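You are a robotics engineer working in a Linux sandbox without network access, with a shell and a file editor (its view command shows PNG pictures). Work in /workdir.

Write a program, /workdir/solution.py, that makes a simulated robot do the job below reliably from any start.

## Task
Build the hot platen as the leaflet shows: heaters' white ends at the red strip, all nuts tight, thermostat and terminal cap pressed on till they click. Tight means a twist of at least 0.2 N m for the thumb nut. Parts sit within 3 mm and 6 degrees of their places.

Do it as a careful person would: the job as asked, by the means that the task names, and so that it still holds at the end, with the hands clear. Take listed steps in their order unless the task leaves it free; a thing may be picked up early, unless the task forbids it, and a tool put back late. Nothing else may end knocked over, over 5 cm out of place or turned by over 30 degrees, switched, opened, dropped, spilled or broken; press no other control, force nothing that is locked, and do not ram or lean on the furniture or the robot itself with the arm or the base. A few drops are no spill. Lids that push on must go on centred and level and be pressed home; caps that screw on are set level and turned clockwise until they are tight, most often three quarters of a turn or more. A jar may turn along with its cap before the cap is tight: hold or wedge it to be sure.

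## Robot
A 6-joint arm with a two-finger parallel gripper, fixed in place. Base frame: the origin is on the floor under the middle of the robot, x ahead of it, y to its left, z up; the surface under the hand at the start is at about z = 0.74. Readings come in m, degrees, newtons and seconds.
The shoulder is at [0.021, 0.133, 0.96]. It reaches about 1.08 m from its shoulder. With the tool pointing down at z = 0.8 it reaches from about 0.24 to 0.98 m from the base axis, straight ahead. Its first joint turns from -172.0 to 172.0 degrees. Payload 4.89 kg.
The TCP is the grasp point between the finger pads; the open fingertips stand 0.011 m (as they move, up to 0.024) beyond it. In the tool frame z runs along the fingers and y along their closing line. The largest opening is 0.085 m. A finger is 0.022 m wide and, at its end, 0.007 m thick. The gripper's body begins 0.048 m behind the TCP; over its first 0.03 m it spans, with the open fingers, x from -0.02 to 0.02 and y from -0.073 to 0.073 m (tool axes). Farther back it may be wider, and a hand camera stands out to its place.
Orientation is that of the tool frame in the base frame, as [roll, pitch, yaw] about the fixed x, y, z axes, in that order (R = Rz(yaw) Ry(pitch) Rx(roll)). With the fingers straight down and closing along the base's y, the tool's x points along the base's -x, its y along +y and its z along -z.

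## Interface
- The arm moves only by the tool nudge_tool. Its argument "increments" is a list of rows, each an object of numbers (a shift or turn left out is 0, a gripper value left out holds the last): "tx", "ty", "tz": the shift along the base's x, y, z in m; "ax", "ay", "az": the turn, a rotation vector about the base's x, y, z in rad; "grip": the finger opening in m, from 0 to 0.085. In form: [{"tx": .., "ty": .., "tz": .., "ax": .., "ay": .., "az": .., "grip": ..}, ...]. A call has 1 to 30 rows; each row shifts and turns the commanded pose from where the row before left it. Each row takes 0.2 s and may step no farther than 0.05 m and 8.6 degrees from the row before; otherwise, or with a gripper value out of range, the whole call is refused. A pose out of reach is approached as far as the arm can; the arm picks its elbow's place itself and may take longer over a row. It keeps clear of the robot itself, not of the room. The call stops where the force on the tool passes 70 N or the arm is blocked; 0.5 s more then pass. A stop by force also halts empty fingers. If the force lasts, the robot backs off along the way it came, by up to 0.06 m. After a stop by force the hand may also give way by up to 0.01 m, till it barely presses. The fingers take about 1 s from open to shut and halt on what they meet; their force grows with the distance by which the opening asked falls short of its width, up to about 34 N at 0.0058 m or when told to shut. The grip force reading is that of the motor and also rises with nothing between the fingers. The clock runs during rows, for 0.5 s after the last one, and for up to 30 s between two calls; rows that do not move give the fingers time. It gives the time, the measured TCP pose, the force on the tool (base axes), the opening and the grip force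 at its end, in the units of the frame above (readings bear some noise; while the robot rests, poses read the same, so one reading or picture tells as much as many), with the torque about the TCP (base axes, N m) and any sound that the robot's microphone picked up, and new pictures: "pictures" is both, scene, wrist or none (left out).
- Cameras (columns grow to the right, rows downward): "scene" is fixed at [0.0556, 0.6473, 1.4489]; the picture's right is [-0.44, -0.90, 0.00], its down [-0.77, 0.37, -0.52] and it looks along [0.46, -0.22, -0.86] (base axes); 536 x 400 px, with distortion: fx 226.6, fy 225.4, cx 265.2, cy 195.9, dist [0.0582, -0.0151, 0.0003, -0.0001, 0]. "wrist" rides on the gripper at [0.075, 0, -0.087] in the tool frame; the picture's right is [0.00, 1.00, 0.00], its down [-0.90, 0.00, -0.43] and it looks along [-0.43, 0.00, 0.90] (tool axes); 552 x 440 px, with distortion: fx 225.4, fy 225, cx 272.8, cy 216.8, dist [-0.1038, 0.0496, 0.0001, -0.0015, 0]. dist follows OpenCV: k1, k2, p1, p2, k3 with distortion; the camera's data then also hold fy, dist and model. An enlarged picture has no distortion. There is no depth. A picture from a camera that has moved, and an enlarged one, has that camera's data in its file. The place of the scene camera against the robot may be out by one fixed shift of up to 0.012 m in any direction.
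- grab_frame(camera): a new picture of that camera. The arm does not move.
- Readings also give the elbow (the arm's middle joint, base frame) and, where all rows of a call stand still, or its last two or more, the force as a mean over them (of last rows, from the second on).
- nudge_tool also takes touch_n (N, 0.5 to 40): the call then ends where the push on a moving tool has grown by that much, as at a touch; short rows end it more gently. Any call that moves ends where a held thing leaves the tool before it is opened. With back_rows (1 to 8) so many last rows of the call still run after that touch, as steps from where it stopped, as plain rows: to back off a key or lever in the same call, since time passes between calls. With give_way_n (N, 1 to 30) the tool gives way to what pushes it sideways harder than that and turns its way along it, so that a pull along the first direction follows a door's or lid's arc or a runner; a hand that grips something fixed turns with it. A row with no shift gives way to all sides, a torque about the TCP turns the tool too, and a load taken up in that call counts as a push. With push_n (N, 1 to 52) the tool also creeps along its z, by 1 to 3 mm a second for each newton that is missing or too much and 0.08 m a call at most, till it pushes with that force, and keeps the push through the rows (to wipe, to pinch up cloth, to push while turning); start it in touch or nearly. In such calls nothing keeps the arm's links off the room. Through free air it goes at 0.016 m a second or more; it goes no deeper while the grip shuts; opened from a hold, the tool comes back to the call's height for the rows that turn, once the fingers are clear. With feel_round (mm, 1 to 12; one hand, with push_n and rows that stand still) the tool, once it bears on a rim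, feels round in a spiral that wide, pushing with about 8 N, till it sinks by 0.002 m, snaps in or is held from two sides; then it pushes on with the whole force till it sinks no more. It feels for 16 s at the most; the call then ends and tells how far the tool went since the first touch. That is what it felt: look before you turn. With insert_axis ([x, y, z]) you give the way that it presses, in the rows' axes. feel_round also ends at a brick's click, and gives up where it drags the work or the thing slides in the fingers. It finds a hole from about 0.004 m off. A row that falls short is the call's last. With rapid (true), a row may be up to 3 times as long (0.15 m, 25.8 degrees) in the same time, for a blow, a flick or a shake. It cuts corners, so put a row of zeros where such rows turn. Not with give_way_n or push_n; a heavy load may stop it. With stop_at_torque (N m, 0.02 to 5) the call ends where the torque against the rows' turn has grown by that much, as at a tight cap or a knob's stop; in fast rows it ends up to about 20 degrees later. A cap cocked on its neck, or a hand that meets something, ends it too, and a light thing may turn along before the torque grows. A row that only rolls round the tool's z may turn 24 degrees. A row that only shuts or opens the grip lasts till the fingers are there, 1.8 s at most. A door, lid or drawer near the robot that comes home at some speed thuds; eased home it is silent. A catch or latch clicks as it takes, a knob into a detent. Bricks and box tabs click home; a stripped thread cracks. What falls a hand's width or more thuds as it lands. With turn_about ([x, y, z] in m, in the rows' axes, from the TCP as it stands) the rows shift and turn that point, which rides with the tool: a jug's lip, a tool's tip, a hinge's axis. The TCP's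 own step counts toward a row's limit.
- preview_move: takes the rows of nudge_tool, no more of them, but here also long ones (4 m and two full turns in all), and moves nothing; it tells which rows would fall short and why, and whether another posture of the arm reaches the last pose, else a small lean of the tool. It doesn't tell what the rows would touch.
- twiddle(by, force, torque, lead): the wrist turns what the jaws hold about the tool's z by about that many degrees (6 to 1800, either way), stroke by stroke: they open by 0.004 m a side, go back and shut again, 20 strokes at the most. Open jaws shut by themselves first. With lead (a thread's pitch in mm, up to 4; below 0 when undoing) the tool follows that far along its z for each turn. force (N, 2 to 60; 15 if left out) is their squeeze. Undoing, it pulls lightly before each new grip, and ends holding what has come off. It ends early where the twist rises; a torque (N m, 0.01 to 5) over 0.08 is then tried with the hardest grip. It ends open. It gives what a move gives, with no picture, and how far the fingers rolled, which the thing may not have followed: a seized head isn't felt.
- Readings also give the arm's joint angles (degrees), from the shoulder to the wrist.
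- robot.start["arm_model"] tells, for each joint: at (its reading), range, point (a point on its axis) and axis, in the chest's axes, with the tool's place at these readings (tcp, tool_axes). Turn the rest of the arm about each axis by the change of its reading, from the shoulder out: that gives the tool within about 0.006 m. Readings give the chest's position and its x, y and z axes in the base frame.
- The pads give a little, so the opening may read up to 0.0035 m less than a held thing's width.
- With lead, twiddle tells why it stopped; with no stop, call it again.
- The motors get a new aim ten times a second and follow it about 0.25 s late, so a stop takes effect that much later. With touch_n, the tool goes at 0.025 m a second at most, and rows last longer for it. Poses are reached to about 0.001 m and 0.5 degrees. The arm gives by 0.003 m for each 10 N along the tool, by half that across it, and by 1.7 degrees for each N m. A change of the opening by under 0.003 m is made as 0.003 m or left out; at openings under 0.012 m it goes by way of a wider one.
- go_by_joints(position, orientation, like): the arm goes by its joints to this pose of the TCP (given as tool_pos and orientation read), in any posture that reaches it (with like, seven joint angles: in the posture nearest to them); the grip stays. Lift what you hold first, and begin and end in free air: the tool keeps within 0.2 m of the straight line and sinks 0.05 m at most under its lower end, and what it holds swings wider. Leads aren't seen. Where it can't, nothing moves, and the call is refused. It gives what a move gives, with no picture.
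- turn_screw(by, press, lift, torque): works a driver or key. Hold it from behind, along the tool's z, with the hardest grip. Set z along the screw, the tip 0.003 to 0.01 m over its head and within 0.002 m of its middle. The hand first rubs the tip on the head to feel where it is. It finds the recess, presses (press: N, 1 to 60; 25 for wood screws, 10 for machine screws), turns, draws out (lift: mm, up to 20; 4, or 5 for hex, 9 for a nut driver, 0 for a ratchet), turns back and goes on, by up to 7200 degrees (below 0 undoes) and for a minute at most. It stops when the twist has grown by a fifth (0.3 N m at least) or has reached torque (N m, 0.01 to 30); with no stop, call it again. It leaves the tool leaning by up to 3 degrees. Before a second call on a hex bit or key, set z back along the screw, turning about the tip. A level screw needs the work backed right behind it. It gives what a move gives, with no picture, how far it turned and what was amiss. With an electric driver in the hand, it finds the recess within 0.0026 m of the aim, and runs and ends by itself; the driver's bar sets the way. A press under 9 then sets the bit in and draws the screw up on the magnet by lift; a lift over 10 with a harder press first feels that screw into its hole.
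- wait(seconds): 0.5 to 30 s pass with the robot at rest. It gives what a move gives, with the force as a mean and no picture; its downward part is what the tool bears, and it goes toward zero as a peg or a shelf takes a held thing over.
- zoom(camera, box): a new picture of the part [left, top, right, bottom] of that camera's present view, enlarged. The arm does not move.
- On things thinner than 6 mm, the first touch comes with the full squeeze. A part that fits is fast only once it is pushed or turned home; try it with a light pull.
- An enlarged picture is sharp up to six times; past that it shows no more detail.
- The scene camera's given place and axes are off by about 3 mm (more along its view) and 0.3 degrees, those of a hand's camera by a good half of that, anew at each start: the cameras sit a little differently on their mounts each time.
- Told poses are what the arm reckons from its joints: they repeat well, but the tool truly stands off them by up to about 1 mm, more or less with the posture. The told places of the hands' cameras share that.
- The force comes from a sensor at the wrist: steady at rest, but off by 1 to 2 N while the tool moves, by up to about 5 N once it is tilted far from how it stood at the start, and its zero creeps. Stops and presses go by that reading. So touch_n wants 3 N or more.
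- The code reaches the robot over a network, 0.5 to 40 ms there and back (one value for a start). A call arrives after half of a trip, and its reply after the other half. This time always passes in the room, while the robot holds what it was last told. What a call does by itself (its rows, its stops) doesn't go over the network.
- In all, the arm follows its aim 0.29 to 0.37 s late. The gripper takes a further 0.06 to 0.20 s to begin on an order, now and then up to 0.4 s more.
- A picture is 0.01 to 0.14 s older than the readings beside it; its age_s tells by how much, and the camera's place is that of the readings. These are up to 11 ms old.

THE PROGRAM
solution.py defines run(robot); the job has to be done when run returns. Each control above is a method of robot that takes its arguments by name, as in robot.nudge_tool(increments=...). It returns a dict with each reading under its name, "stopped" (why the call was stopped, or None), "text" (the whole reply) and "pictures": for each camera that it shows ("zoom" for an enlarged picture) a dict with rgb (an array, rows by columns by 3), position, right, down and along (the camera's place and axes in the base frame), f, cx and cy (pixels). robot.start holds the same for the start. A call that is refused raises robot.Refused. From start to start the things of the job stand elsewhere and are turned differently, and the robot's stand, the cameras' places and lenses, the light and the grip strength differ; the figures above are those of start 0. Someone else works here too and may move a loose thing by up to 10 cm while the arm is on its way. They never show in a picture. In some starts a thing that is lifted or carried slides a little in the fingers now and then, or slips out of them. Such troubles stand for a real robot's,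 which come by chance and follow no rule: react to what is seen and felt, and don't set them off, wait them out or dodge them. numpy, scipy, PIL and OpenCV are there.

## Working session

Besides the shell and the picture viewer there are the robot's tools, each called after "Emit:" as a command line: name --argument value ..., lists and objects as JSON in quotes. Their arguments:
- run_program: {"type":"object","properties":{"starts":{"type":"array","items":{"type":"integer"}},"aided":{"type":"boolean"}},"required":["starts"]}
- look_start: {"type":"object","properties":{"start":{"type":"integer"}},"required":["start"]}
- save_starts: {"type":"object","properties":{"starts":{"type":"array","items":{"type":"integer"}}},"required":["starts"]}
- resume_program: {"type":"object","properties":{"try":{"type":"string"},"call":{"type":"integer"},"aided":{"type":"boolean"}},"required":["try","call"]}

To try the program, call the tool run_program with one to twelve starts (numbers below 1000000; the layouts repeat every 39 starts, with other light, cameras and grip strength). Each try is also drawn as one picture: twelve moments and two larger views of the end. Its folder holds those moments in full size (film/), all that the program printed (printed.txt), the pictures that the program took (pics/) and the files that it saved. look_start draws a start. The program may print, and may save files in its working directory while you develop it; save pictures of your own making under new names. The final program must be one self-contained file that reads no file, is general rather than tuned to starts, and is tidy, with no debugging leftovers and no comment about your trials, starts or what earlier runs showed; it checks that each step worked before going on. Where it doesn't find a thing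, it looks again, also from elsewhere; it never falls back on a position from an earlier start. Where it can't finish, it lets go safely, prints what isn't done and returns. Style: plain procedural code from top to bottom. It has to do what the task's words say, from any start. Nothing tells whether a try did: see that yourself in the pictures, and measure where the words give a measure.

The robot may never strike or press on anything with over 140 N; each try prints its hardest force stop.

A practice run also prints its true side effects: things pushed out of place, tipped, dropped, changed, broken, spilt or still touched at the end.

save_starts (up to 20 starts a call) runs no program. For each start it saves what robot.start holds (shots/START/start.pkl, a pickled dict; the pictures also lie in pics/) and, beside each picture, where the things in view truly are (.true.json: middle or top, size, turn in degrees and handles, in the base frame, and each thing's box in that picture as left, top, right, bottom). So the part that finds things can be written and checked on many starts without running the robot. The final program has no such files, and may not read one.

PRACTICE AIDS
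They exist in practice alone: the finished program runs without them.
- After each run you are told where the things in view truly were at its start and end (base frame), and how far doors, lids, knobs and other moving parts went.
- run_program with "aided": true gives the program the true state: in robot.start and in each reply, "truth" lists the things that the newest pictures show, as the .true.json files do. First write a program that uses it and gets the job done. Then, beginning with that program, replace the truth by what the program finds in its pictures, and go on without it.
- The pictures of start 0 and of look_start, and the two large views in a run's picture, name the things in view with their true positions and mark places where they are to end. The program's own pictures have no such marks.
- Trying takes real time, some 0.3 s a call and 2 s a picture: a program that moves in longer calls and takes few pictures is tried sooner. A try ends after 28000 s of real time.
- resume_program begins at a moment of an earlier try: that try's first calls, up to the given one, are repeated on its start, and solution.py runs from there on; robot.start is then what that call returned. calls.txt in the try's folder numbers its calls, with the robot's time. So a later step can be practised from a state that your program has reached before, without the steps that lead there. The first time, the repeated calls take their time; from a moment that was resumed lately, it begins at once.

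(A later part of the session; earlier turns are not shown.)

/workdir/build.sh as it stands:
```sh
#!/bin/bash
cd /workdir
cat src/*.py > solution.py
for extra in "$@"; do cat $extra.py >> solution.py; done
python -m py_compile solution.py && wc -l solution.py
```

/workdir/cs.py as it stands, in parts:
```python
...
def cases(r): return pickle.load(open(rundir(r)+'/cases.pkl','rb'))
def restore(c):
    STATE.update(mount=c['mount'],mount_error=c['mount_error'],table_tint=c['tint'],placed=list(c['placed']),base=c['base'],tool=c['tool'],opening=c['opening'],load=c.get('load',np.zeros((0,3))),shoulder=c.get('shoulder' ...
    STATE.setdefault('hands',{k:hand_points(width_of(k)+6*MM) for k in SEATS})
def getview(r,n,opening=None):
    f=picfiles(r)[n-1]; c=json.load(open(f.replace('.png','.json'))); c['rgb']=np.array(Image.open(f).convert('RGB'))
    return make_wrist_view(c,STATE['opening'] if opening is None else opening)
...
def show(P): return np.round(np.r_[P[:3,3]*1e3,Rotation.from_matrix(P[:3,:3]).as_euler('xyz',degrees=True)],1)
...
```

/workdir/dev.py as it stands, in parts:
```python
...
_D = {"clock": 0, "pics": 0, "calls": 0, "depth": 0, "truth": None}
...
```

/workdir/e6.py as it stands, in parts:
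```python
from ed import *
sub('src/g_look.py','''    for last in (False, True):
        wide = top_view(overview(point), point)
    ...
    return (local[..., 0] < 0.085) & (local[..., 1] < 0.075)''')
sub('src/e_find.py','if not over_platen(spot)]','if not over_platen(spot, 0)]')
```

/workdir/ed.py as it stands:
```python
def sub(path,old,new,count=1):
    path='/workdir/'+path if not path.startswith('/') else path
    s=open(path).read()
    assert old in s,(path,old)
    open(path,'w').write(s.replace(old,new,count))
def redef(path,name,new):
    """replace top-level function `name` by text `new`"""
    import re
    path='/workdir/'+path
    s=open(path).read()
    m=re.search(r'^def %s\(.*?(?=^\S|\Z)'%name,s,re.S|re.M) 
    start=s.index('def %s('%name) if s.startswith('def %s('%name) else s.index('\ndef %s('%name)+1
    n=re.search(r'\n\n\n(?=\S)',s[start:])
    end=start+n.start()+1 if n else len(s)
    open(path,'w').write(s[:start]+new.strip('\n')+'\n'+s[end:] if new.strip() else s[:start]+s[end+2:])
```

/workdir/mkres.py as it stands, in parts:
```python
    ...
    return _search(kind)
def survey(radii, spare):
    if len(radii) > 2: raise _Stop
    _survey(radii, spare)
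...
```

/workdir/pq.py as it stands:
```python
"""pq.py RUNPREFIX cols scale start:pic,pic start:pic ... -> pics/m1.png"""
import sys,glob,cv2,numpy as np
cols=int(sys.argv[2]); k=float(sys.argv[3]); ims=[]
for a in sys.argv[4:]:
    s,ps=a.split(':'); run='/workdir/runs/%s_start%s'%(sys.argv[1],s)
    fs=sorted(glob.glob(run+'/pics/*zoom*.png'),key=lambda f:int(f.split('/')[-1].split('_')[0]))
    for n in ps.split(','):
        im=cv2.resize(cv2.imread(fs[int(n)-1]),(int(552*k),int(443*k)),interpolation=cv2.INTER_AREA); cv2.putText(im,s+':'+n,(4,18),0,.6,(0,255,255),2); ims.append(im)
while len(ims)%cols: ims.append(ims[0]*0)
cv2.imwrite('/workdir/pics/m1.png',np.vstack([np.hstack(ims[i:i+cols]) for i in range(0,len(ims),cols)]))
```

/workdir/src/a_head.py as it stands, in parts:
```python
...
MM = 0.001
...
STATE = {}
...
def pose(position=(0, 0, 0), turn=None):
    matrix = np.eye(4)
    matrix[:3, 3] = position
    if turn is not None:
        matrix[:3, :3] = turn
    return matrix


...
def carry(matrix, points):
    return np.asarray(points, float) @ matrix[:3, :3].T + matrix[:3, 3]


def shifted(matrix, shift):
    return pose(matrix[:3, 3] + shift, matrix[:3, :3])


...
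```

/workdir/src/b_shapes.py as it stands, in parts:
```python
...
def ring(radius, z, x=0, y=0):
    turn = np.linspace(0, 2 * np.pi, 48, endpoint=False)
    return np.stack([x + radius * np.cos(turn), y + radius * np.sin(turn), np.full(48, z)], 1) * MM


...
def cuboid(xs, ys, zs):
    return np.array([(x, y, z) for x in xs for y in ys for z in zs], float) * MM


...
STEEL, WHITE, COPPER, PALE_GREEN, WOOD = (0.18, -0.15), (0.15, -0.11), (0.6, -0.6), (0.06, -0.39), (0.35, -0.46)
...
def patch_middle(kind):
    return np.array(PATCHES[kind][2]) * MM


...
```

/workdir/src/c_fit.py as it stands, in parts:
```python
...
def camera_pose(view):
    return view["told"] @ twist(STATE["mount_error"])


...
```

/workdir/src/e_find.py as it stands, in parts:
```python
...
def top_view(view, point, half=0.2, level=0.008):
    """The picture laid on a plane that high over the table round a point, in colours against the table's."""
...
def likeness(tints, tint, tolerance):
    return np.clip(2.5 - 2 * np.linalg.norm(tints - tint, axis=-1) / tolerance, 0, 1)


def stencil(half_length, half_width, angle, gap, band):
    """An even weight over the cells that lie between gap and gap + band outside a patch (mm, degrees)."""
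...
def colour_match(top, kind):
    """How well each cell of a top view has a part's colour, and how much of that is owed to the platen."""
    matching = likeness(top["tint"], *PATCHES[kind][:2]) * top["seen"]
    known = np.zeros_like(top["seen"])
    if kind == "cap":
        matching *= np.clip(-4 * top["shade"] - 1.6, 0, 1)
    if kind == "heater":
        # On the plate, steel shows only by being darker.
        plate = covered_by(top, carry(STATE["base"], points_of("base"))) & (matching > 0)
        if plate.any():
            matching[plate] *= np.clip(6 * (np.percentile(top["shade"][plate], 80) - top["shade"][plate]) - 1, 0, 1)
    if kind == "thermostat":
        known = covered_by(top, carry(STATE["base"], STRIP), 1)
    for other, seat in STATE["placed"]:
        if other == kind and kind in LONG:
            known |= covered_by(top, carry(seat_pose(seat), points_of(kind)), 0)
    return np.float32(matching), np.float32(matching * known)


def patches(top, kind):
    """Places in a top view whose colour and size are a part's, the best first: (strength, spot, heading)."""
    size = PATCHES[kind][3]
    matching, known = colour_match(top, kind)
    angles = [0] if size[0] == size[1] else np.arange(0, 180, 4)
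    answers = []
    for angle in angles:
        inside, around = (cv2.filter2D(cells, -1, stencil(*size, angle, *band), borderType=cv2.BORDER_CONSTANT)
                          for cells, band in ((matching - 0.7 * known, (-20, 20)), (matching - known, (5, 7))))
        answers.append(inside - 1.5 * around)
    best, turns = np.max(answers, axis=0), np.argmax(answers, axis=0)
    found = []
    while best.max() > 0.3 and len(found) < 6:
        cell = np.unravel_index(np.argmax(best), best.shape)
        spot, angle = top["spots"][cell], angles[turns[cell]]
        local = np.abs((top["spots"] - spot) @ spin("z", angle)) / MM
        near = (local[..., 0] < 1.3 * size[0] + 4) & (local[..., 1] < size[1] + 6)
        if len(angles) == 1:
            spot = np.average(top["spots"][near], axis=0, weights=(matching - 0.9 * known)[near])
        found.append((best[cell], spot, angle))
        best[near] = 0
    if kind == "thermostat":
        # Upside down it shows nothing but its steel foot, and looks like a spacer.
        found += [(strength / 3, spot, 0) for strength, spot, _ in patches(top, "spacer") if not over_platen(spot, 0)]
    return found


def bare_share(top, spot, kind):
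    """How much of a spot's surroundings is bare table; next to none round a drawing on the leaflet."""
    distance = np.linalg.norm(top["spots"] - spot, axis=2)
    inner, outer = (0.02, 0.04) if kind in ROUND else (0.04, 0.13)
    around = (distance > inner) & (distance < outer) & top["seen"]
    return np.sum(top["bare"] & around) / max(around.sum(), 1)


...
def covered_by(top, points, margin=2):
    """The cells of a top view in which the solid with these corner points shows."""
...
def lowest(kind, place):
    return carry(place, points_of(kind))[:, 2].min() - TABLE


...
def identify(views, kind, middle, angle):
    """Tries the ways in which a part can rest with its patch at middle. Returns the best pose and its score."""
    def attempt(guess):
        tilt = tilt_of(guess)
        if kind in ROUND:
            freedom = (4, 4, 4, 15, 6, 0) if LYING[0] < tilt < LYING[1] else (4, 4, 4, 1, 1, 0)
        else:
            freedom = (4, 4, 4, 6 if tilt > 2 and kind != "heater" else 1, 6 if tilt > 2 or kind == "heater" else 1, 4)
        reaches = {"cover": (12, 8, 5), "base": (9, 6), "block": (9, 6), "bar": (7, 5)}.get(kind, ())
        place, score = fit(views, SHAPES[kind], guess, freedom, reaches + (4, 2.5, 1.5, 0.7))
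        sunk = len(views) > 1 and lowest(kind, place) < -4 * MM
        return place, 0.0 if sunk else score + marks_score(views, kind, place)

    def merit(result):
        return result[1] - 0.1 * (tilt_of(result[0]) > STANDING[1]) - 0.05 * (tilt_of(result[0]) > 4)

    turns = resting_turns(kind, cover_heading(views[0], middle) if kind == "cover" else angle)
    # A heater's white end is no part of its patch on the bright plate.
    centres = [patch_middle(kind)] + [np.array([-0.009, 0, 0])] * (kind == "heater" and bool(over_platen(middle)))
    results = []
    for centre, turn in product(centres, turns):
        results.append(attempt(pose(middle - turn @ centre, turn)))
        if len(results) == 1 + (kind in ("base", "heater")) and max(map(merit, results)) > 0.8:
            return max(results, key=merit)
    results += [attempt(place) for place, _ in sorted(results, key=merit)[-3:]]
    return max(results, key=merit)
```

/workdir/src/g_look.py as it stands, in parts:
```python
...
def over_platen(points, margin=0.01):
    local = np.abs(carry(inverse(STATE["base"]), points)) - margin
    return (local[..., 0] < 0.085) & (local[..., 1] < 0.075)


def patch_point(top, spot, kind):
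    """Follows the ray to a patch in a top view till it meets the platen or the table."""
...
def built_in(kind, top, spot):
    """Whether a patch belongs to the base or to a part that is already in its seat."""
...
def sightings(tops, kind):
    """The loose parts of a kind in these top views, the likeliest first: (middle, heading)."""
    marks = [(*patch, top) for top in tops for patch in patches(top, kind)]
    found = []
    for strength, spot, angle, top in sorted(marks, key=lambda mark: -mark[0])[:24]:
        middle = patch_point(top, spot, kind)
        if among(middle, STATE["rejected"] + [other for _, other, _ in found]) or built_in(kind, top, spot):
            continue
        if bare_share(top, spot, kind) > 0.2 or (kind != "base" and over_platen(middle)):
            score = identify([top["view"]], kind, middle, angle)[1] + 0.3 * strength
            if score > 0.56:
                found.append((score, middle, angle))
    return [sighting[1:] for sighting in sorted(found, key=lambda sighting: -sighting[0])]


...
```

View /workdir/pics/m1.png

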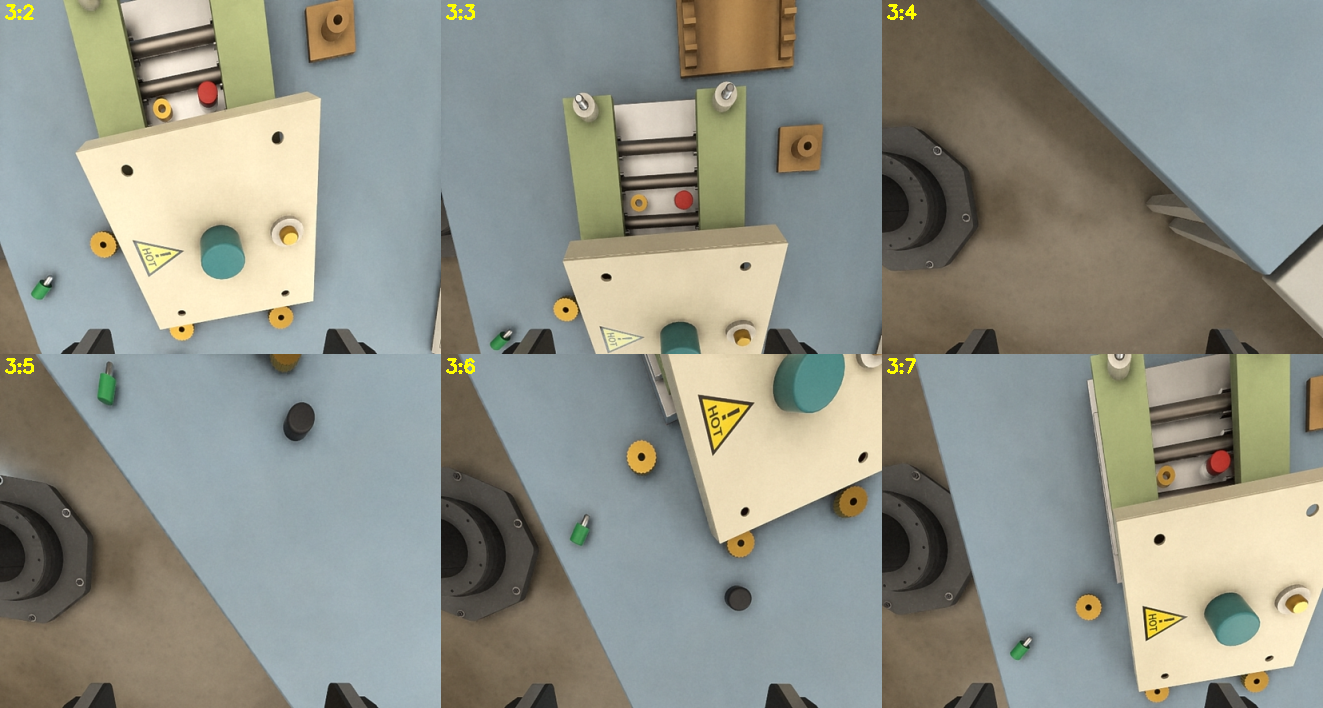

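```bash
cd /workdir && cat > t27.py <<'EOF'
from cs import *
import cs,sys,time
r=sys.argv[1]
for c in [c for c in cases(r) if c['name']=='inspect'][:int(sys.argv[2])]:
    restore(c); kind,point=c['args']; v=getview(r,c['p0']+2,0.085); top=top_view(v,point)
    print('inspect',kind,point,c['p0']+1)
    for s,spot,a in patches(top,kind):
        m=patch_point(top,spot,kind); t=time.time(); p,sc=identify([v],kind,m,a)
        print('  %.2f'%s,m*1e3,'bare %.2f'%bare_share(top,spot,kind),'built',built_in(kind,top,spot),over_platen(m),show(p),'%.2f'%sc,'%.1fs'%(time.time()-t))
EOF
python t27.py 029_start3 2
```

```text
inspect cover [0.64 0.4  0.74] 1
  0.61 [665.08 365.31 783.  ] bare 0.29 built False False [655.3 360.8 741.6 -14.4   8.1 -36.9] 0.23 0.7s
inspect cover [0.57 0.45 0.74] 2
  0.93 [666.98 366.88 783.  ] bare 0.08 built False False [660.7 358.1 741.8 -14.5   4.4 -47.6] 0.29 0.5s
```

```bash
cd /workdir && cat > e7.py <<'EOF'
from ed import *
sub('src/g_look.py','(kind != "base" and over_platen(middle)):','(kind != "base" and over_platen(middle, 0.08)):')
sub('src/e_find.py','''        results.append(attempt(pose(middle - turn @ centre, turn)))
''','''        guess = pose(middle - turn @ centre, turn)
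        results.append(attempt(shifted(guess, max(-lowest(kind, guess) - 2 * MM, 0) * ray / ray[2])))
''')
sub('src/e_find.py','''    results = []
    for centre, turn''','''    results, ray = [], camera_pose(views[0])[:3, 3] - middle
    for centre, turn''')
sub('src/e_find.py','''        else:
            freedom = (4, 4, 4, 6 if tilt''','''        elif kind == "cover" and tilt > 2:
            freedom = (8, 8, 8, 8, 8, 6)
        else:
            freedom = (4, 4, 4, 6 if tilt''')
EOF
python e7.py; python t27.py 029_start3 2; python mkres.py 022_start3 140 2
```

```text
inspect cover [0.64 0.4  0.74] 1
  0.61 [665.08 365.31 783.  ] bare 0.29 built False False [646.6 385.3 778.2  -0.   25.1 -43.9] 1.00 0.7s
inspect cover [0.57 0.45 0.74] 2
  0.93 [666.98 366.88 783.  ] bare 0.08 built False False [647.1 384.6 778.8  -0.   24.7 -43.9] 0.98 0.5s
1796 solution.py
call 437 cover [0.636 0.404 0.74 ]
```

Emit:
resume_program --try "022_start3" --call 437

```text
start 3: the program ran to its end; ended at 954 s after 73 calls; force stops 0; side effects: none; picture: runs/030_start3/film.png
truly, at the start (base frame, m): cartridge heater middle [0.519, 0.8, 0.746], turned -158.0 degrees; cartridge heater middle [0.472, 0.649, 0.758], turned -43.0 degrees; cartridge heater middle [0.498, 0.624, 0.758], turned -43.0 degrees; cartridge heater middle [0.524, 0.599, 0.758], turned -43.0 degrees; heat sensor middle [0.754, 0.519, 0.754], turned -33.0 degrees; copper clamp bar middle [0.277, 0.557, 0.745], turned 40.0 degrees; insulating block middle [0.332, 0.421, 0.746], turned 129.0 degrees; copper clamp bar middle [0.303, 0.707, 0.745], turned -134.0 degrees; insulating block middle [0.221, 0.806, 0.746], turned -159.0 degrees; platen cover middle [0.875, 0.242,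 0.767], turned 37.0 degrees; white spacer middle [0.506, 0.318, 0.747], turned 87.0 degrees; white spacer middle [0.613, 0.315, 0.747], turned 172.0 degrees; white spacer middle [0.422, 0.422, 0.747], turned -100.0 degrees; white spacer middle [0.608, 0.266, 0.747], turned 98.0 degrees; safety thermostat middle [0.71, 0.502, 0.749], turned 86.0 degrees; terminal cap middle [0.701, 0.225, 0.749], turned -60.0 degrees
truly, at the end (base frame, m): platen cover middle [0.566, 0.453, 0.808], turned -45.0 degrees; terminal cap middle [0.701, 0.225, 0.749], turned -60.0 degrees; thumb nut middle [0.679, 0.272, 0.747], turned 2.0 degrees; thumb nut middle [0.551, 0.541, 0.815], turned 51.0 degrees; thumb nut middle [0.757, 0.345, 0.747], turned 115.0 degrees; heater plate middle [0.566, 0.453, 0.78], turned -45.0 degrees; sensor stand middle [0.633, 0.577, 0.75], turned -45.0 degrees; heater stand middle [0.485, 0.636, 0.749], turned -43.0 degrees; leaflet middle [0.871, 0.631, 0.873], turned -51.0 degrees
[('nut', 3), ('cap', 1)]
```

```bash
cd /workdir && python sm.py 030 300; grep -v drift runs/030_start3/log.txt | head -40 | cut -c1-200;  python pq.py 030 3 0.6 3:3,4,5,6,7,8
```

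```text
== 030_start3 954 c73 p18 END 16 | [('nut', 3), ('cap', 1)]
   710s p3 cover ok: <tilt25 z38>
   702 c2 p0   . wait {'seconds': 0.5} [605.2 409.  951.1] F [-1.3, -0.9, -0.3] [-1.28, -0.89, -0.46] 0.0853   
   702 c2 p0 sightings () cover -> () 
   702 c2 p0 > inspect cover [636 404 740]
   704 c4 p1  sightings ({}) cover -> (([665 365 783],0)) 
   707 c6 p2  sightings ({}) cover -> (([661 371 783],0)) 
   710 c8 p3  identify ([646.7 385.3 778. 0. 25.1 -43.9],0.995)
   710 c8 p3  identify ([646.7 385.3 778. 0. 25.1 -43.9],0.995)
   710 c8 p3 inspect  -> ([646.7 385.3 778. 0. 25.1 -43.9],({},{})) 
   710 c8 p3 > add_part cover [646.7 385.3 778. 0. 25.1 -43.9] ({},{})
   710 c8 p3  plan_grasp  -> (4.81,[663.4 369. 831.7 180. -20. 135. ],0,[564.6 453.4 839.2 179.5 5.1 134. ]) 
   715 c10 p4   refit  -> ([646.7 385.1 778.6 0. 25.1 -43.9],0.996) 
   720 c13 p4  take  -> [ 3.6 -0. 58.7 179.6 -5.2 178.9] 
   725 c17 p5   measure_held [ 3.5 -1. 59. 179.7 -5.1 178.8] d[ 0.1 -1. -0.3 0.1 -0. 0.1] best 0.97 of 2
   725 c17 p5   aim_at [0. 0. 0. 0. 0. 0.] best 0.00 of 0
   733 c22 p5  line_up  -> ([ 3.5 -1. 59. 179.7 -5.1 178.8],[565.3 454.2 839.8 179.6 5.1 133.8]) 
   733 c22 p5  start [ 0. -0.7 17.1 179.4 5.2 134. ]
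   736 c24 p5  lower  -> True 
   739 c27 p6   offset_in_seat cover (0,0,41,0) 0 -> [ 0.1 0.4 0. 0.1 -0.2 0.1] 
   739 c27 p6   offset_in_seat  best 0.92 of 2
   739 c27 p6  finish  -> True 
   739 c27 p6 add_part  -> True 
   739 c27 p6 sightings () nut -> () 
   739 c27 p6 > inspect nut [566 453 740]
   742 c29 p7  sightings ({}) nut -> (([696 404 752],0),([563 303 752],0),([528 414 814],0)) 
   744 c31 p8  sightings ({}) nut -> (([678 271 752],0),([564 304 752],0),([694 404 752],0)) 
   749 c35 p9  identify ([525.4 410.7 800.2 -0.1 -0.2 0. ],0.237)
   749 c35 p9  identify ([527.4 416.4 804.1 -0.1 0. -0. ],0.146)
   754 c39 p10  identify ([695.5 403.7 740.1 -0. -0. 0. ],0.886)
   754 c39 p10  identify ([695.5 403.7 740.1 -0. -0. 0. ],0.892)
   754 c39 p10 inspect  -> ([695.5 403.7 740. 0. 0. 0. ],({},{})) 
   754 c39 p10 > add_part nut [695.5 403.7 740. 0. 0. 0. ] ({},{})
   754 c39 p10  plan_grasp  -> (1.91,[695.5 403.7 770.1 180. 0. 135. ],0,[ 551.8 540.2 837.9 -180. -0. -89.9]) 
   762 c43 p11   refit  -> ([695.3 403.8 740. -0. 0. -0.5],0.772) 
   767 c46 p11  take  -> [ 0.4 0. 29.8 180. -0.4 180. ] 
   772 c48 p12   measure_held [ 0.4 -0.5 29.8 180. -0.3 180. ] d[-0. -0.5 -0.1 -0. -0.1 0. ] best 0.85 of 2
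   772 c49 p13   track_base [ 0.4 0.2 -0. -0. 0. 0. ] best 0.86 of 1
   772 c50 p14   aim_at [-0.7 -0. 0. -0. -0. 0. ] best 1.00 of 1
   780 c55 p14  line_up  -> ([ 0.4 -0.5 29.8 180. -0.3 180. ],[551.1 540.8 837.6 180. 0.3 -89.9]) 
   780 c55 p14  start [ 0.2 -0.3 14.6 179.8 0.4 -90. ]
   784 c57 p14     . nudge_tool {'touch_n': 5} [ 0.3 -0.   6. ] F [-0.4, -0.3, 0.2]  0.0247   stopped in row 3: the force on the tool changed by as much as was asked; th
```

View /workdir/pics/m1.png

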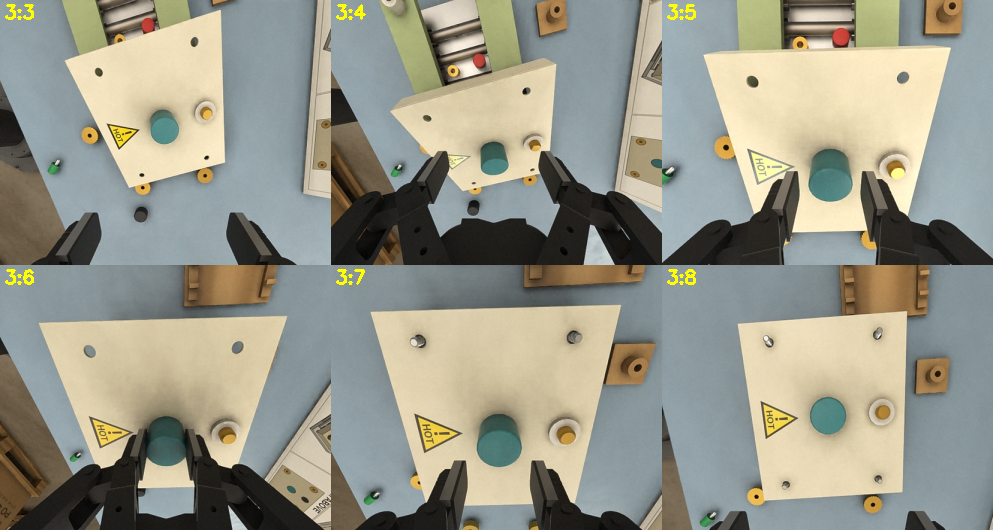

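```bash
cd /workdir && grep -n "inspect\b" runs/022_start3/log.txt | sed -n '17,24p' | cut -c1-120; python mkres.py 022_start3 78 2
```

```text
180:   303 c191 p65 > inspect bar [280 556 752]
185:   312 c195 p67 inspect  -> ([277.2 556.5 740. 0. 0. 39.8],({},{})) 
205:   346 c216 p72 > inspect bar [303 705 752]
209:   351 c220 p74 inspect  -> ([302.9 707. 740. 0. 0. 45.9],({},{})) 
220:   377 c234 p76 > inspect bar [492 471 740]
226:   382 c238 p78 inspect  -> ([493.4 507.9 757.9 8. 11.9 171.6],({},{})) 
249:   415 c261 p83 > inspect block [334 419 752]
254:   423 c265 p85 inspect  -> ([331.7 420.5 740. 0. 0. 128.4],({},{})) 
1796 solution.py
call 234 bar [0.492 0.471 0.74 ]
```

```bash
cd /workdir && python - <<'EOF'
from ed import *
sub('mkres.py','''def survey(radii, spare):''','''_add_part = add_part
def add_part(kind, place, tops):
    if _MORE > 1 and not _D.get("set back"):
        _D["set back"] = True; STATE["leads"].insert(0, carry(place, patch_middle(kind))); return False
    return _add_part(kind, place, tops)
def survey(radii, spare):''')
EOF
python mkres.py 022_start3 78 2
```

```text
1801 solution.py
call 234 bar [0.492 0.471 0.74 ]
```

Emit:
resume_program --try "022_start3" --call 234

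```text
start 3: the program ran to its end; ended at 611 s after 155 calls; force stops 0; side effects: none; picture: runs/031_start3/film.png
truly, at the start (base frame, m): cartridge heater middle [0.519, 0.8, 0.746], turned -158.0 degrees; cartridge heater middle [0.472, 0.649, 0.758], turned -43.0 degrees; cartridge heater middle [0.498, 0.624, 0.758], turned -43.0 degrees; cartridge heater middle [0.524, 0.599, 0.758], turned -43.0 degrees; heat sensor middle [0.754, 0.519, 0.754], turned -33.0 degrees; copper clamp bar middle [0.277, 0.557, 0.745], turned 40.0 degrees; insulating block middle [0.332, 0.421, 0.746], turned 129.0 degrees; copper clamp bar middle [0.303, 0.707, 0.745], turned -134.0 degrees; insulating block middle [0.221, 0.806, 0.746], turned -159.0 degrees; platen cover middle [0.875, 0.242, 0.767], turned 37.0 degrees; white spacer middle [0.506, 0.318, 0.747], turned 87.0 degrees; white spacer middle [0.613, 0.315, 0.747], turned 172.0 degrees; white spacer middle [0.422, 0.422, 0.747], turned -100.0 degrees; white spacer middle [0.608, 0.266, 0.747], turned 98.0 degrees; safety thermostat middle [0.71, 0.502, 0.749], turned 86.0 degrees; terminal cap middle [0.701, 0.225, 0.749], turned -60.0 degrees
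truly, at the end (base frame, m): cartridge heater middle [0.532, 0.487, 0.762], turned -45.0 degrees; cartridge heater middle [0.599, 0.419, 0.762], turned -45.0 degrees; cartridge heater middle [0.578, 0.44, 0.762], turned -45.0 degrees; cartridge heater middle [0.552, 0.464, 0.762], turned -45.0 degrees; heat sensor middle [0.551, 0.439, 0.771], turned 109.0 degrees; insulating block middle [0.602, 0.49, 0.785], turned 135.0 degrees; copper clamp bar middle [0.529, 0.417, 0.774], turned 135.0 degrees; insulating block middle [0.221, 0.806, 0.746], turned -159.0 degrees; platen cover middle [0.875, 0.242, 0.767], turned 37.0 degrees; white spacer middle [0.506, 0.318, 0.747], turned 87.0 degrees; white spacer middle [0.613, 0.315, 0.747], turned 172.0 degrees; white spacer middle [0.422, 0.422, 0.747], turned -100.0 degrees; safety thermostat middle [0.58, 0.467, 0.775], turned 86.0 degrees; terminal cap middle [0.701, 0.225, 0.749], turned -60.0 degrees; thumb nut middle [0.565, 0.304, 0.747], turned -147.0 degrees; thumb nut middle [0.696, 0.404, 0.747], turned -67.0 degrees
[('block', 1), ('spacer', 4), ('cover', 1), ('nut', 4), ('cap', 1)]
```

```bash
cd /workdir && python sm.py 031 300; python mkres.py 022_start5 137
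```

```text
== 031_start3 611 c155 p56 END 9 | [('block', 1), ('spacer', 4), ('cover', 1), ('nut', 4), ('cap', 1)]
   391s p5 bar ok: <tilt14 z17>
   471s p34 sensor NO: n16 SURVEY@p16 <tilt90 z6> c132 c34.8 set_down
   507s p40 sensor ok: <tilt92 z7> c15.5 c34.6
1801 solution.py
call 447 spacer [0.681 0.398 0.752]
```

Emit:
resume_program --try "022_start5" --call 447

```text
start 5: the program ran to its end; ended at 753 s after 60 calls; force stops 0; side effects: none; picture: runs/032_start5/film.png
truly, at the start (base frame, m): cartridge heater middle [0.449, 0.779, 0.758], turned -43.0 degrees; cartridge heater middle [0.476, 0.755, 0.758], turned -43.0 degrees; cartridge heater middle [0.502, 0.731, 0.758], turned -43.0 degrees; copper clamp bar middle [0.209, 0.735, 0.745], turned -78.0 degrees; insulating block middle [0.333, 0.858, 0.746], turned 31.0 degrees; copper clamp bar middle [0.377, 0.661, 0.745], turned -74.0 degrees; insulating block middle [0.297, 0.918, 0.746], turned 31.0 degrees; platen cover middle [0.852, 0.384, 0.767], turned -38.0 degrees; white spacer middle [0.346, 0.478, 0.747], turned -21.0 degrees; white spacer middle [0.485, 0.359, 0.747], turned -82.0 degrees; white spacer middle [0.644, 0.334, 0.747], turned 56.0 degrees; white spacer middle [0.604, 0.763, 0.747], turned -18.0 degrees; terminal cap middle [0.679, 0.396, 0.749], turned -36.0 degrees; thumb nut middle [0.458, 0.472, 0.747], turned 46.0 degrees; thumb nut middle [0.505, 0.424, 0.747], turned 176.0 degrees; thumb nut middle [0.577, 0.405, 0.747], turned -72.0 degrees
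truly, at the end (base frame, m): cartridge heater middle [0.543, 0.547, 0.762], turned -45.0 degrees; cartridge heater middle [0.565, 0.526, 0.762], turned -45.0 degrees; cartridge heater middle [0.517, 0.57, 0.762], turned -45.0 degrees; cartridge heater middle [0.496, 0.592, 0.762], turned -45.0 degrees; heat sensor middle [0.516, 0.544, 0.771], turned -49.0 degrees; insulating block middle [0.494, 0.522, 0.785], turned -45.0 degrees; insulating block middle [0.567, 0.595, 0.785], turned -45.0 degrees; platen cover middle [0.852, 0.384, 0.767], turned -38.0 degrees; white spacer middle [0.516, 0.646, 0.798], turned -158.0 degrees; white spacer middle [0.618, 0.545, 0.798], turned -66.0 degrees; white spacer middle [0.545, 0.471, 0.798], turned -5.0 degrees; white spacer middle [0.573, 0.499, 0.763], turned -157.0 degrees; safety thermostat middle [0.544, 0.573, 0.775], turned -16.0 degrees; terminal cap middle [0.679, 0.396, 0.749], turned -36.0 degrees; thumb nut middle [0.458, 0.472, 0.747], turned 46.0 degrees; thumb nut middle [0.505, 0.424, 0.747], turned 176.0 degrees
[('spacer', 1), ('cover', 1), ('nut', 4), ('cap', 1)]
```

```bash
cd /workdir && python sm.py 032 300; grep -v drift runs/032_start5/log.txt | head -20 | cut -c1-200;  python pq.py 032 3 0.8 5:2,3,4,5,6,7
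```

```text
== 032_start5 753 c60 p29 END 13 | [('spacer', 1), ('cover', 1), ('nut', 4), ('cap', 1)]
  end: spacer n3 n4 SURVEY@p4 n21 n25 n26 n27 n28 n29
   683 c2 p0   . wait {'seconds': 0.5} [544.1 471.3 863. ] F [0.2, 0.4, -1.7] [0.04, 0.43, -1.52] 0.022   
   683 c2 p0 sightings () spacer -> () 
   683 c2 p0 > inspect spacer [681 398 752]
   686 c4 p1  sightings ({}) spacer -> (([543 455 764],0)) 
   688 c6 p2  sightings ({}) spacer -> (([681 396 752],0)) 
   690 c8 p3  identify ([553.6 460.5 769.5 0. 0.1 0. ],0.194)
   690 c8 p3  identify ([ 539.1 449.1 767.4 178.7 89.2 -136.2],0.414)
   690 c8 p3 inspect  -> None 
   690 c8 p3 > inspect spacer [531 559 741]
   693 c10 p4  sightings ({}) spacer -> () 
   693 c10 p4 inspect  -> None 
   693 c10 p4 > survey (0.6,0.92) -3
   729 c42 p20 survey  -> None 
   729 c42 p20 sightings ({},{},{},{},{},{}) spacer -> (([537 452 774],0),([681 397 752],0),([429 559 764],0),([518 663 764],0)) 
   729 c42 p20 > inspect spacer [537 452 774]
   734 c44 p21  sightings ({}) spacer -> () 
   734 c44 p21 inspect  -> None 
   734 c44 p21 > inspect spacer [681 397 752]
   736 c46 p22  sightings ({}) spacer -> (([634 546 764],0),([542 455 764],0)) 
   739 c48 p23  sightings ({}) spacer -> () 
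```

View /workdir/pics/m1.png

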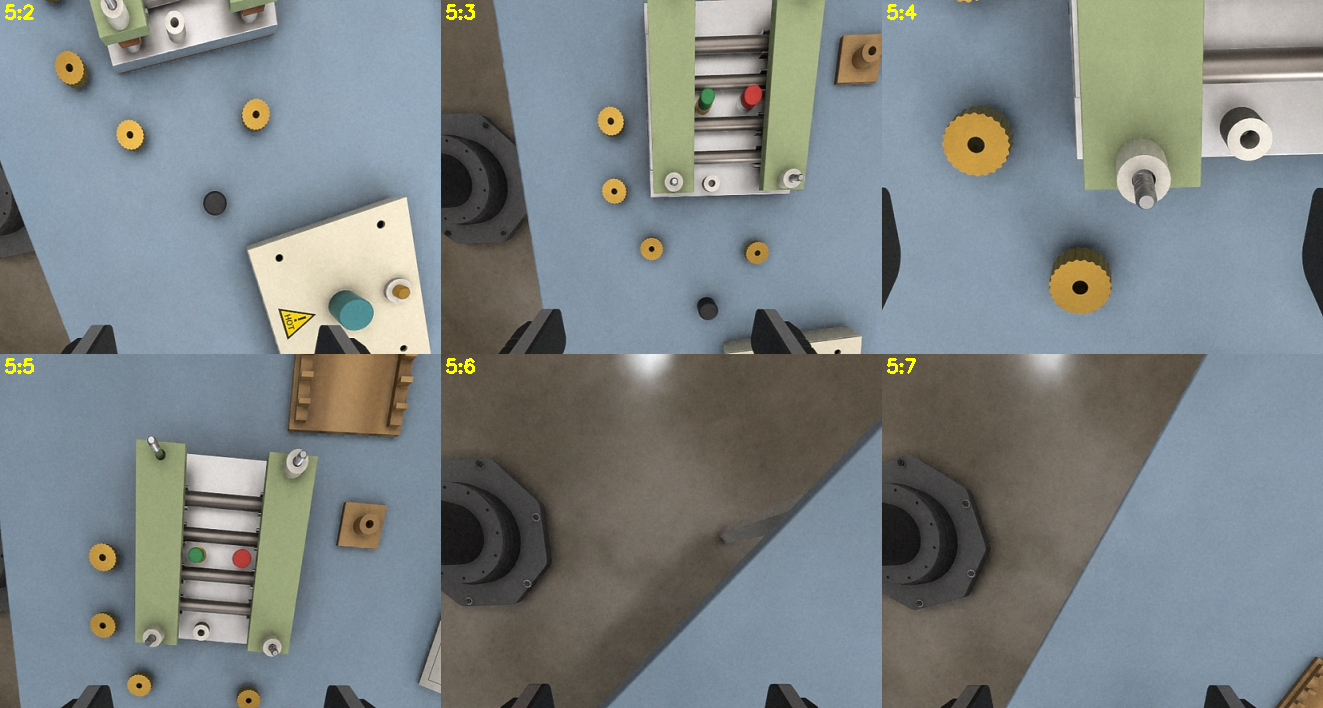

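```bash
cd /workdir && cat > t28.py <<'EOF'
from cs import *
import cs,sys,time
def bumps(top):
    plate = covered_by(top, carry(STATE["base"], cuboid((-85, 85), (-28, 28), (28,))), 0)
    steps = [ndimage.shift(top["shade"], 2.6 * way, order=1) - ndimage.shift(top["shade"], 4.7 * way, order=1)
             for way in ring(1000, 0)[::4, :2]]
    merit = np.mean(np.clip(8 * np.array(steps), -1, 1), axis=0) * plate * likeness(cv2.blur(top["tint"], (5, 5)), WHITE, 0.15)
    out=[]
    for _ in range(3):
        cell = np.unravel_index(np.argmax(merit), merit.shape); out.append((merit[cell], top["spots"][cell], 0))
        merit[np.linalg.norm(top["spots"]-top["spots"][cell],axis=2)<0.014]=0
    return out
r=sys.argv[1]
for c in [c for c in cases(r) if c['name']=='inspect'][:int(sys.argv[2])]:
    restore(c); kind,point=c['args']; v=getview(r,c['p0']+2,0.085); top=top_view(v,point)
    print('inspect',kind,point,c['p0']+1)
    for s,spot,a in bumps(top):
        m=patch_point(top,spot,kind); p,sc=identify([v],kind,m,a)
        print('  %.2f'%s,m*1e3,show(p),'%.2f'%sc)
EOF
python t28.py 032_start5 8
```

```text
inspect spacer [0.68 0.4  0.75] 1
  0.82 [571.65 483.4  764.  ] [572.1 481.1 756.5  -0.   -0.    0. ] 0.15
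  0.79 [562.18 500.43 764.  ] [562.3 500.8 757.7   0.    0.1   0. ] 0.24
  0.64 [571.65 509.9  764.  ] [571.8 510.  757.    0.    0.    0. ] 0.16
inspect spacer [0.53 0.56 0.74] 4
  0.82 [496.48 568.5  764.  ] [495.1 567.2 757.1   0.   -0.   -0. ] 0.19
  0.80 [538.12 523.08 764.  ] [537.3 522.7 757.    0.   -0.   -0. ] 0.22
  0.79 [557.05 502.26 764.  ] [555.9 503.  756.4   0.   -0.   -0. ] 0.16
inspect spacer [0.54 0.45 0.77] 21
  0.85 [494.95 565.45 764.  ] [493.9 565.3 757.4   0.   -0.   -0. ] 0.18
  0.83 [519.56 590.06 764.  ] [520.8 589.5 756.8  -0.   -0.   -0. ] 0.15
  0.83 [540.38 520.03 764.  ] [539.4 518.8 756.8   0.   -0.   -0. ] 0.14
inspect spacer [0.68 0.4  0.75] 22
  0.83 [571.39 483.7  764.  ] [571.3 481.4 756.9   0.1   0.1   0. ] 0.17
  0.77 [561.93 500.74 764.  ] [562.4 500.9 757.4   0.1   0.1   0. ] 0.20
  0.64 [571.39 510.2  764.  ] [571.8 509.8 756.7  -0.    0.   -0. ] 0.20
inspect spacer [0.43 0.56 0.76] 26
  0.81 [525.03 557.08 764.  ] [524.7 557.1 757.1  -0.   -0.    0. ] 0.21
  0.78 [566.67 551.4  764.  ] [565.9 552.5 756.7  -0.   -0.    0. ] 0.23
  0.75 [536.39 523.01 764.  ] [536.  523.3 756.8   0.   -0.    0. ] 0.16
inspect spacer [0.52 0.66 0.76] 27
  0.84 [541.86 527.05 764.  ] [540.8 527.9 756.9  -0.   -0.    0. ] 0.21
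  0.79 [566.47 551.65 764.  ] [567.7 552.1 756.9   0.    0.    0. ] 0.20
  0.79 [558.9  502.44 764.  ] [557.3 503.4 756.4   0.   -0.    0. ] 0.20
inspect spacer [0.53 0.56 0.74] 28
  0.81 [496.44 568.5  764.  ] [495.4 567.5 757.1   0.   -0.   -0. ] 0.14
  0.78 [539.97 524.97 764.  ] [538.4 523.3 757.    0.   -0.   -0. ] 0.17
  0.77 [524.83 596.89 764.  ] [525.8 596.5 757.    0.    0.    0. ] 0.15
inspect spacer [0.63 0.55 0.76] 29
  0.83 [498.7 569.8 764. ] [499.  570.2 756.8   0.    0.    0. ] 0.16
  0.83 [525.2 596.3 764. ] [526.  595.1 755.8  -0.   -0.    0. ] 0.16
  0.80 [570.63 550.87 764.  ] [571.2 550.8 757.    0.    0.    0. ] 0.15
```

```bash
cd /workdir && python - <<'EOF'
s=open('t28.py').read()
a=s.index('    steps = ['); b=s.index('    out=[]')
s=s[:a]+'''    merit = (cv2.erode(top["shade"], np.uint8(stencil(5, 5, 0, 0, 1.2) > 0)) - top["shade"]) * plate * likeness(cv2.blur(top["tint"], (5, 5)), WHITE, 0.15)
'''+s[b:]
open('t28.py','w').write(s.replace('range(3)','range(2)'))
EOF
python t28.py 032_start5 8
```

```text
inspect spacer [0.68 0.4  0.75] 1
  1.34 [571.65 500.43 764.  ] [572.7 499.1 755.8   0.    0.2   0. ] 0.77
  0.31 [550.82 496.65 764.  ] [552.1 496.6 756.5   0.    0.    0. ] 0.21
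inspect spacer [0.53 0.56 0.74] 4
  1.42 [574.08 498.47 764.  ] [573.2 498.5 756.7  -0.   -0.1   0. ] 0.81
  0.17 [539.61 588.04 776.  ] [541.4 587.9 768.5  -0.    0.   -0. ] 0.23
inspect spacer [0.54 0.45 0.77] 21
  1.07 [574.45 501.1  764.  ] [573.5 499.  756.1   0.   -0.   -0. ] 0.82
  0.20 [502.52 550.31 764.  ] [503.5 548.6 755.6  -0.    0.    0. ] 0.28
inspect spacer [0.68 0.4  0.75] 22
  1.33 [571.39 500.74 764.  ] [572.9 499.3 755.9   0.2   0.    0. ] 0.74
  0.14 [550.57 498.85 764.  ] [550.1 497.4 756.6   0.    0.    0. ] 0.20
inspect spacer [0.43 0.56 0.76] 26
  1.36 [576.14 496.51 764.  ] [574.1 498.2 755.2  -0.   -0.    0. ] 0.83
  0.25 [499.17 549.91 776.  ] [498.9 550.5 769.   -0.   -0.    0. ] 0.27
inspect spacer [0.52 0.66 0.76] 27
  1.30 [574.04 494.87 764.  ] [573.8 497.9 755.6  -0.1  -0.    0. ] 0.82
  0.24 [534.29 595.19 764.  ] [533.4 595.3 756.8   0.   -0.    0. ] 0.21
inspect spacer [0.53 0.56 0.74] 28
  1.32 [574.04 496.58 764.  ] [573.4 498.7 756.5  -0.   -0.    0. ] 0.80
  0.07 [507.8 568.5 764. ] [508.8 569.1 756.9  -0.    0.   -0. ] 0.20
inspect spacer [0.63 0.55 0.76] 29
  1.32 [572.52 497.88 764.  ] [573.1 498.6 755.1  -0.1   0.    0. ] 0.79
  0.20 [565.81 563.76 768.  ] [566.3 562.2 760.5   0.   -0.   -0. ] 0.22
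```

```bash
cd /workdir && cat > e8.py <<'EOF'
from ed import *
sub('src/e_find.py','''def patches(top, kind):''','''def bore_on_plate(top):
    """A pale part that stands on the plate shows only by its dark bore. Returns it as a list of patches."""
    plate = covered_by(top, carry(STATE["base"], cuboid((-85, 85), (-75, 75), (30,))), 0)
    depth = cv2.erode(top["shade"], np.uint8(stencil(5, 5, 0, 0, 1.2) > 0)) - top["shade"]
    depth *= plate * likeness(cv2.blur(top["tint"], (5, 5)), WHITE, 0.15)
    return [(0.4, top["spots"].reshape(-1, 3)[np.argmax(depth)], 0)] if depth.max() > 0.6 else []


def patches(top, kind):''')
sub('src/e_find.py','''if not over_platen(spot, 0)]
    return found''','''if not over_platen(spot, 0)]
    return found + (bore_on_plate(top) if kind in ("thermostat", "spacer") else [])''')
sub('src/e_find.py','''    if kind == "heater":
        # On the plate''','''    if kind == "spacer":
        matching *= np.clip(4 * top["shade"] + 3.2, 0, 1)
    if kind == "heater":
        # On the plate''')
EOF
python e8.py; python mkres.py 022_start5 137
```

```text
1811 solution.py
call 447 spacer [0.681 0.398 0.752]
```

Emit:
resume_program --try "022_start5" --call 447

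```text
start 5: the program ran to its end; ended at 716 s after 28 calls; force stops 0; side effects: none; picture: runs/033_start5/film.png
truly, at the start (base frame, m): cartridge heater middle [0.449, 0.779, 0.758], turned -43.0 degrees; cartridge heater middle [0.476, 0.755, 0.758], turned -43.0 degrees; cartridge heater middle [0.502, 0.731, 0.758], turned -43.0 degrees; copper clamp bar middle [0.209, 0.735, 0.745], turned -78.0 degrees; insulating block middle [0.333, 0.858, 0.746], turned 31.0 degrees; copper clamp bar middle [0.377, 0.661, 0.745], turned -74.0 degrees; insulating block middle [0.297, 0.918, 0.746], turned 31.0 degrees; platen cover middle [0.852, 0.384, 0.767], turned -38.0 degrees; white spacer middle [0.346, 0.478, 0.747], turned -21.0 degrees; white spacer middle [0.485, 0.359, 0.747], turned -82.0 degrees; white spacer middle [0.644, 0.334, 0.747], turned 56.0 degrees; white spacer middle [0.604, 0.763, 0.747], turned -18.0 degrees; terminal cap middle [0.679, 0.396, 0.749], turned -36.0 degrees; thumb nut middle [0.458, 0.472, 0.747], turned 46.0 degrees; thumb nut middle [0.505, 0.424, 0.747], turned 176.0 degrees; thumb nut middle [0.577, 0.405, 0.747], turned -72.0 degrees
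truly, at the end (base frame, m): cartridge heater middle [0.543, 0.547, 0.762], turned -45.0 degrees; cartridge heater middle [0.565, 0.526, 0.762], turned -45.0 degrees; cartridge heater middle [0.517, 0.57, 0.762], turned -45.0 degrees; cartridge heater middle [0.496, 0.592, 0.762], turned -45.0 degrees; heat sensor middle [0.516, 0.544, 0.771], turned -49.0 degrees; copper clamp bar middle [0.494, 0.522, 0.774], turned -45.0 degrees; insulating block middle [0.494, 0.522, 0.785], turned -45.0 degrees; insulating block middle [0.567, 0.595, 0.785], turned -45.0 degrees; platen cover middle [0.852, 0.384, 0.767], turned -38.0 degrees; white spacer middle [0.516, 0.646, 0.798], turned -158.0 degrees; white spacer middle [0.545, 0.471, 0.798], turned -5.0 degrees; white spacer middle [0.443, 0.573, 0.798], turned -127.0 degrees; terminal cap middle [0.679, 0.396, 0.749], turned -36.0 degrees; thumb nut middle [0.458, 0.472, 0.747], turned 46.0 degrees; thumb nut middle [0.505, 0.424, 0.747], turned 176.0 degrees; thumb nut middle [0.577, 0.405, 0.747], turned -72.0 degrees
[('cover', 1), ('nut', 4), ('cap', 1)]
```

```bash
cd /workdir && python sm.py 033 300; grep -v drift runs/033_start5/log.txt | head -30 | cut -c1-160; python sm.py 022_start7 200 | tail -3; grep -n FORCED -A6 runs/022_start7/log.txt | tail -8 | cut -c1-160; python mkres.py 022_start7 135
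```

```text
== 033_start5 716 c28 p10 END 14 | [('cover', 1), ('nut', 4), ('cap', 1)]
   683 c2 p0   . wait {'seconds': 0.5} [544.2 471.3 862.9] F [-0.2, 0.5, -1.6] [0.04, 0.42, -1.51] 0.022   
   683 c2 p0 sightings () spacer -> () 
   683 c2 p0 > inspect spacer [681 398 752]
   686 c4 p1  sightings ({}) spacer -> (([572 500 764],0),([633 546 764],0),([543 455 764],0)) 
   688 c6 p2  sightings ({}) spacer -> (([734 381 752],0)) 
   690 c8 p3  identify ([554.2 461.2 768.7 -0.1 -0.1 0. ],0.201)
   690 c8 p3  identify ([ 539.2 449.1 767.6 -179.1 89. -134. ],0.412)
   693 c10 p4  identify ([573.6 498.8 756.9 -0.2 -0.1 0. ],0.728)
   693 c10 p4  identify ([573.6 498.8 756.9 -0.2 -0.1 0. ],0.728)
   693 c10 p4 inspect  -> ([573.6 498.8 756.9 -0.2 -0.1 0. ],({},{})) 
   693 c10 p4 > add_part spacer [573.6 498.8 756.9 -0.2 -0.1 0. ] ({},{})
   693 c10 p4  plan_grasp  -> (7.51,[577.2 498.8 784.3 180. -5. 180. ],0,[ 446.1 575.3 819.2 -180. -5.1 -150.2]) 
   699 c14 p5   refit  -> ([573.7 499.1 757. -0.2 -0.1 0.1],0.736) 
   704 c17 p5  take  -> [ 1.6 -0. 28. 180. -5.1 0. ] 
   707 c19 p6   measure_held [ 1.7 0.1 27.9 -180. -5.1 -0. ] d[ 0.1 -0.1 0. 0. 0. 0. ] best 0.52 of 4
   707 c20 p7   track_base [ 0.1 -0.1 0. -0. -0. 0.1] best 0.80 of 1
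   707 c21 p8   aim_at [-0.2 0.1 -0. -0. -0. 0. ] best 1.00 of 1
   708 c22 p8  line_up  -> ([ 1.7 0.1 27.9 -180. -5.1 -0. ],[ 446.6 575.3 819.5 180. -5.1 -150.2]) 
   708 c22 p8  start [ 0.2 0.1 31.6 -179.9 -5.1 -150.3]
   712 c24 p8  lower  -> True 
   716 c27 p9   track_base [-0. 0. 0. -0. -0. 0.] best 0.94 of 1
   716 c28 p10   offset_in_seat spacer (-72,-52,51,0) 0 -> [-0.2 0.2 0.7 -0.1 -0.2 -0. ] 
   716 c28 p10   offset_in_seat  best 0.55 of 2
   716 c28 p10  finish  -> True 
   716 c28 p10 add_part  -> True 
   716 c28 p10 sightings () cover -> () 
   716 c28 p10 END 14
   387s p79 bar NO: [DROP platen]
   608s p121 spacer NO: [DROP platen]
  end: spacer n135 n137 n138 n139 n140 SURVEY@p140 n157 n158 n159 n162 n163 SURVEY@p163 n191 n193 n195 n198 n199
--
381:   625 c405 p122  FORCED DROP spacer platen [ 28.4 -8.6 121.5 -179.9 -0. -160.6]
382-   628 c407 p122 add_part  -> None 
383-   630 c409 p123 recover_base  -> True 
384-   630 c409 p123 recover_base [-0.4 -0. 0. 0. -0. -0.2] best 0.58 of 3
385-   630 c409 p123 > inspect spacer [509 497 740]
386-   632 c411 p124     drift [-0.    0.41  0.04] [0.02 0.06 0.03]
387-   632 c411 p124  sightings ({}) spacer -> (([453 415 752],0)) 
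1811 solution.py
call 436 spacer [0.452 0.413 0.752]
```

Emit:
resume_program --try "022_start7" --call 436

```text
start 7: the program ran to its end; ended at 947 s after 228 calls; force stops 0; side effects: none; picture: runs/034_start7/film.png
truly, at the start (base frame, m): cartridge heater middle [0.283, 0.771, 0.746], turned -54.0 degrees; cartridge heater middle [0.396, 0.728, 0.758], turned -47.0 degrees; cartridge heater middle [0.421, 0.702, 0.758], turned -47.0 degrees; cartridge heater middle [0.486, 0.712, 0.757], turned -49.0 degrees; heat sensor middle [0.664, 0.496, 0.754], turned 61.0 degrees; copper clamp bar middle [0.308, 0.542, 0.745], turned -48.0 degrees; insulating block middle [0.146, 0.742, 0.746], turned -166.0 degrees; copper clamp bar middle [0.276, 0.652, 0.745], turned -45.0 degrees; insulating block middle [0.414, 0.9, 0.746], turned 96.0 degrees; platen cover middle [0.776, 0.275, 0.767], turned 59.0 degrees; white spacer middle [0.551, 0.404, 0.747], turned 37.0 degrees; white spacer middle [0.514, 0.667, 0.747], turned -15.0 degrees; white spacer middle [0.453, 0.414, 0.747], turned -19.0 degrees; white spacer middle [0.632, 0.536, 0.747], turned 62.0 degrees; safety thermostat middle [0.611, 0.611, 0.749], turned -71.0 degrees; terminal cap middle [0.544, 0.218, 0.749], turned -69.0 degrees
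truly, at the end (base frame, m): cartridge heater middle [0.482, 0.535, 0.762], turned -45.0 degrees; cartridge heater middle [0.529, 0.488, 0.762], turned -45.0 degrees; cartridge heater middle [0.507, 0.51, 0.762], turned -45.0 degrees; cartridge heater middle [0.461, 0.557, 0.762], turned -45.0 degrees; heat sensor middle [0.481, 0.509, 0.771], turned 77.0 degrees; insulating block middle [0.459, 0.487, 0.785], turned 135.0 degrees; insulating block middle [0.533, 0.56, 0.785], turned 135.0 degrees; platen cover middle [0.776, 0.275, 0.767], turned 59.0 degrees; white spacer middle [0.481, 0.611, 0.798], turned 97.0 degrees; white spacer middle [0.518, 0.501, 0.763], turned 113.0 degrees; white spacer middle [0.51, 0.436, 0.798], turned -79.0 degrees; white spacer middle [0.583, 0.509, 0.798], turned 46.0 degrees; safety thermostat middle [0.509, 0.537, 0.775], turned -72.0 degrees; terminal cap middle [0.544, 0.218, 0.749], turned -69.0 degrees; thumb nut middle [0.558, 0.349, 0.747], turned 66.0 degrees; thumb nut middle [0.668, 0.403, 0.747], turned -31.0 degrees
[('spacer', 1), ('cover', 1), ('nut', 4), ('cap', 1)]
```

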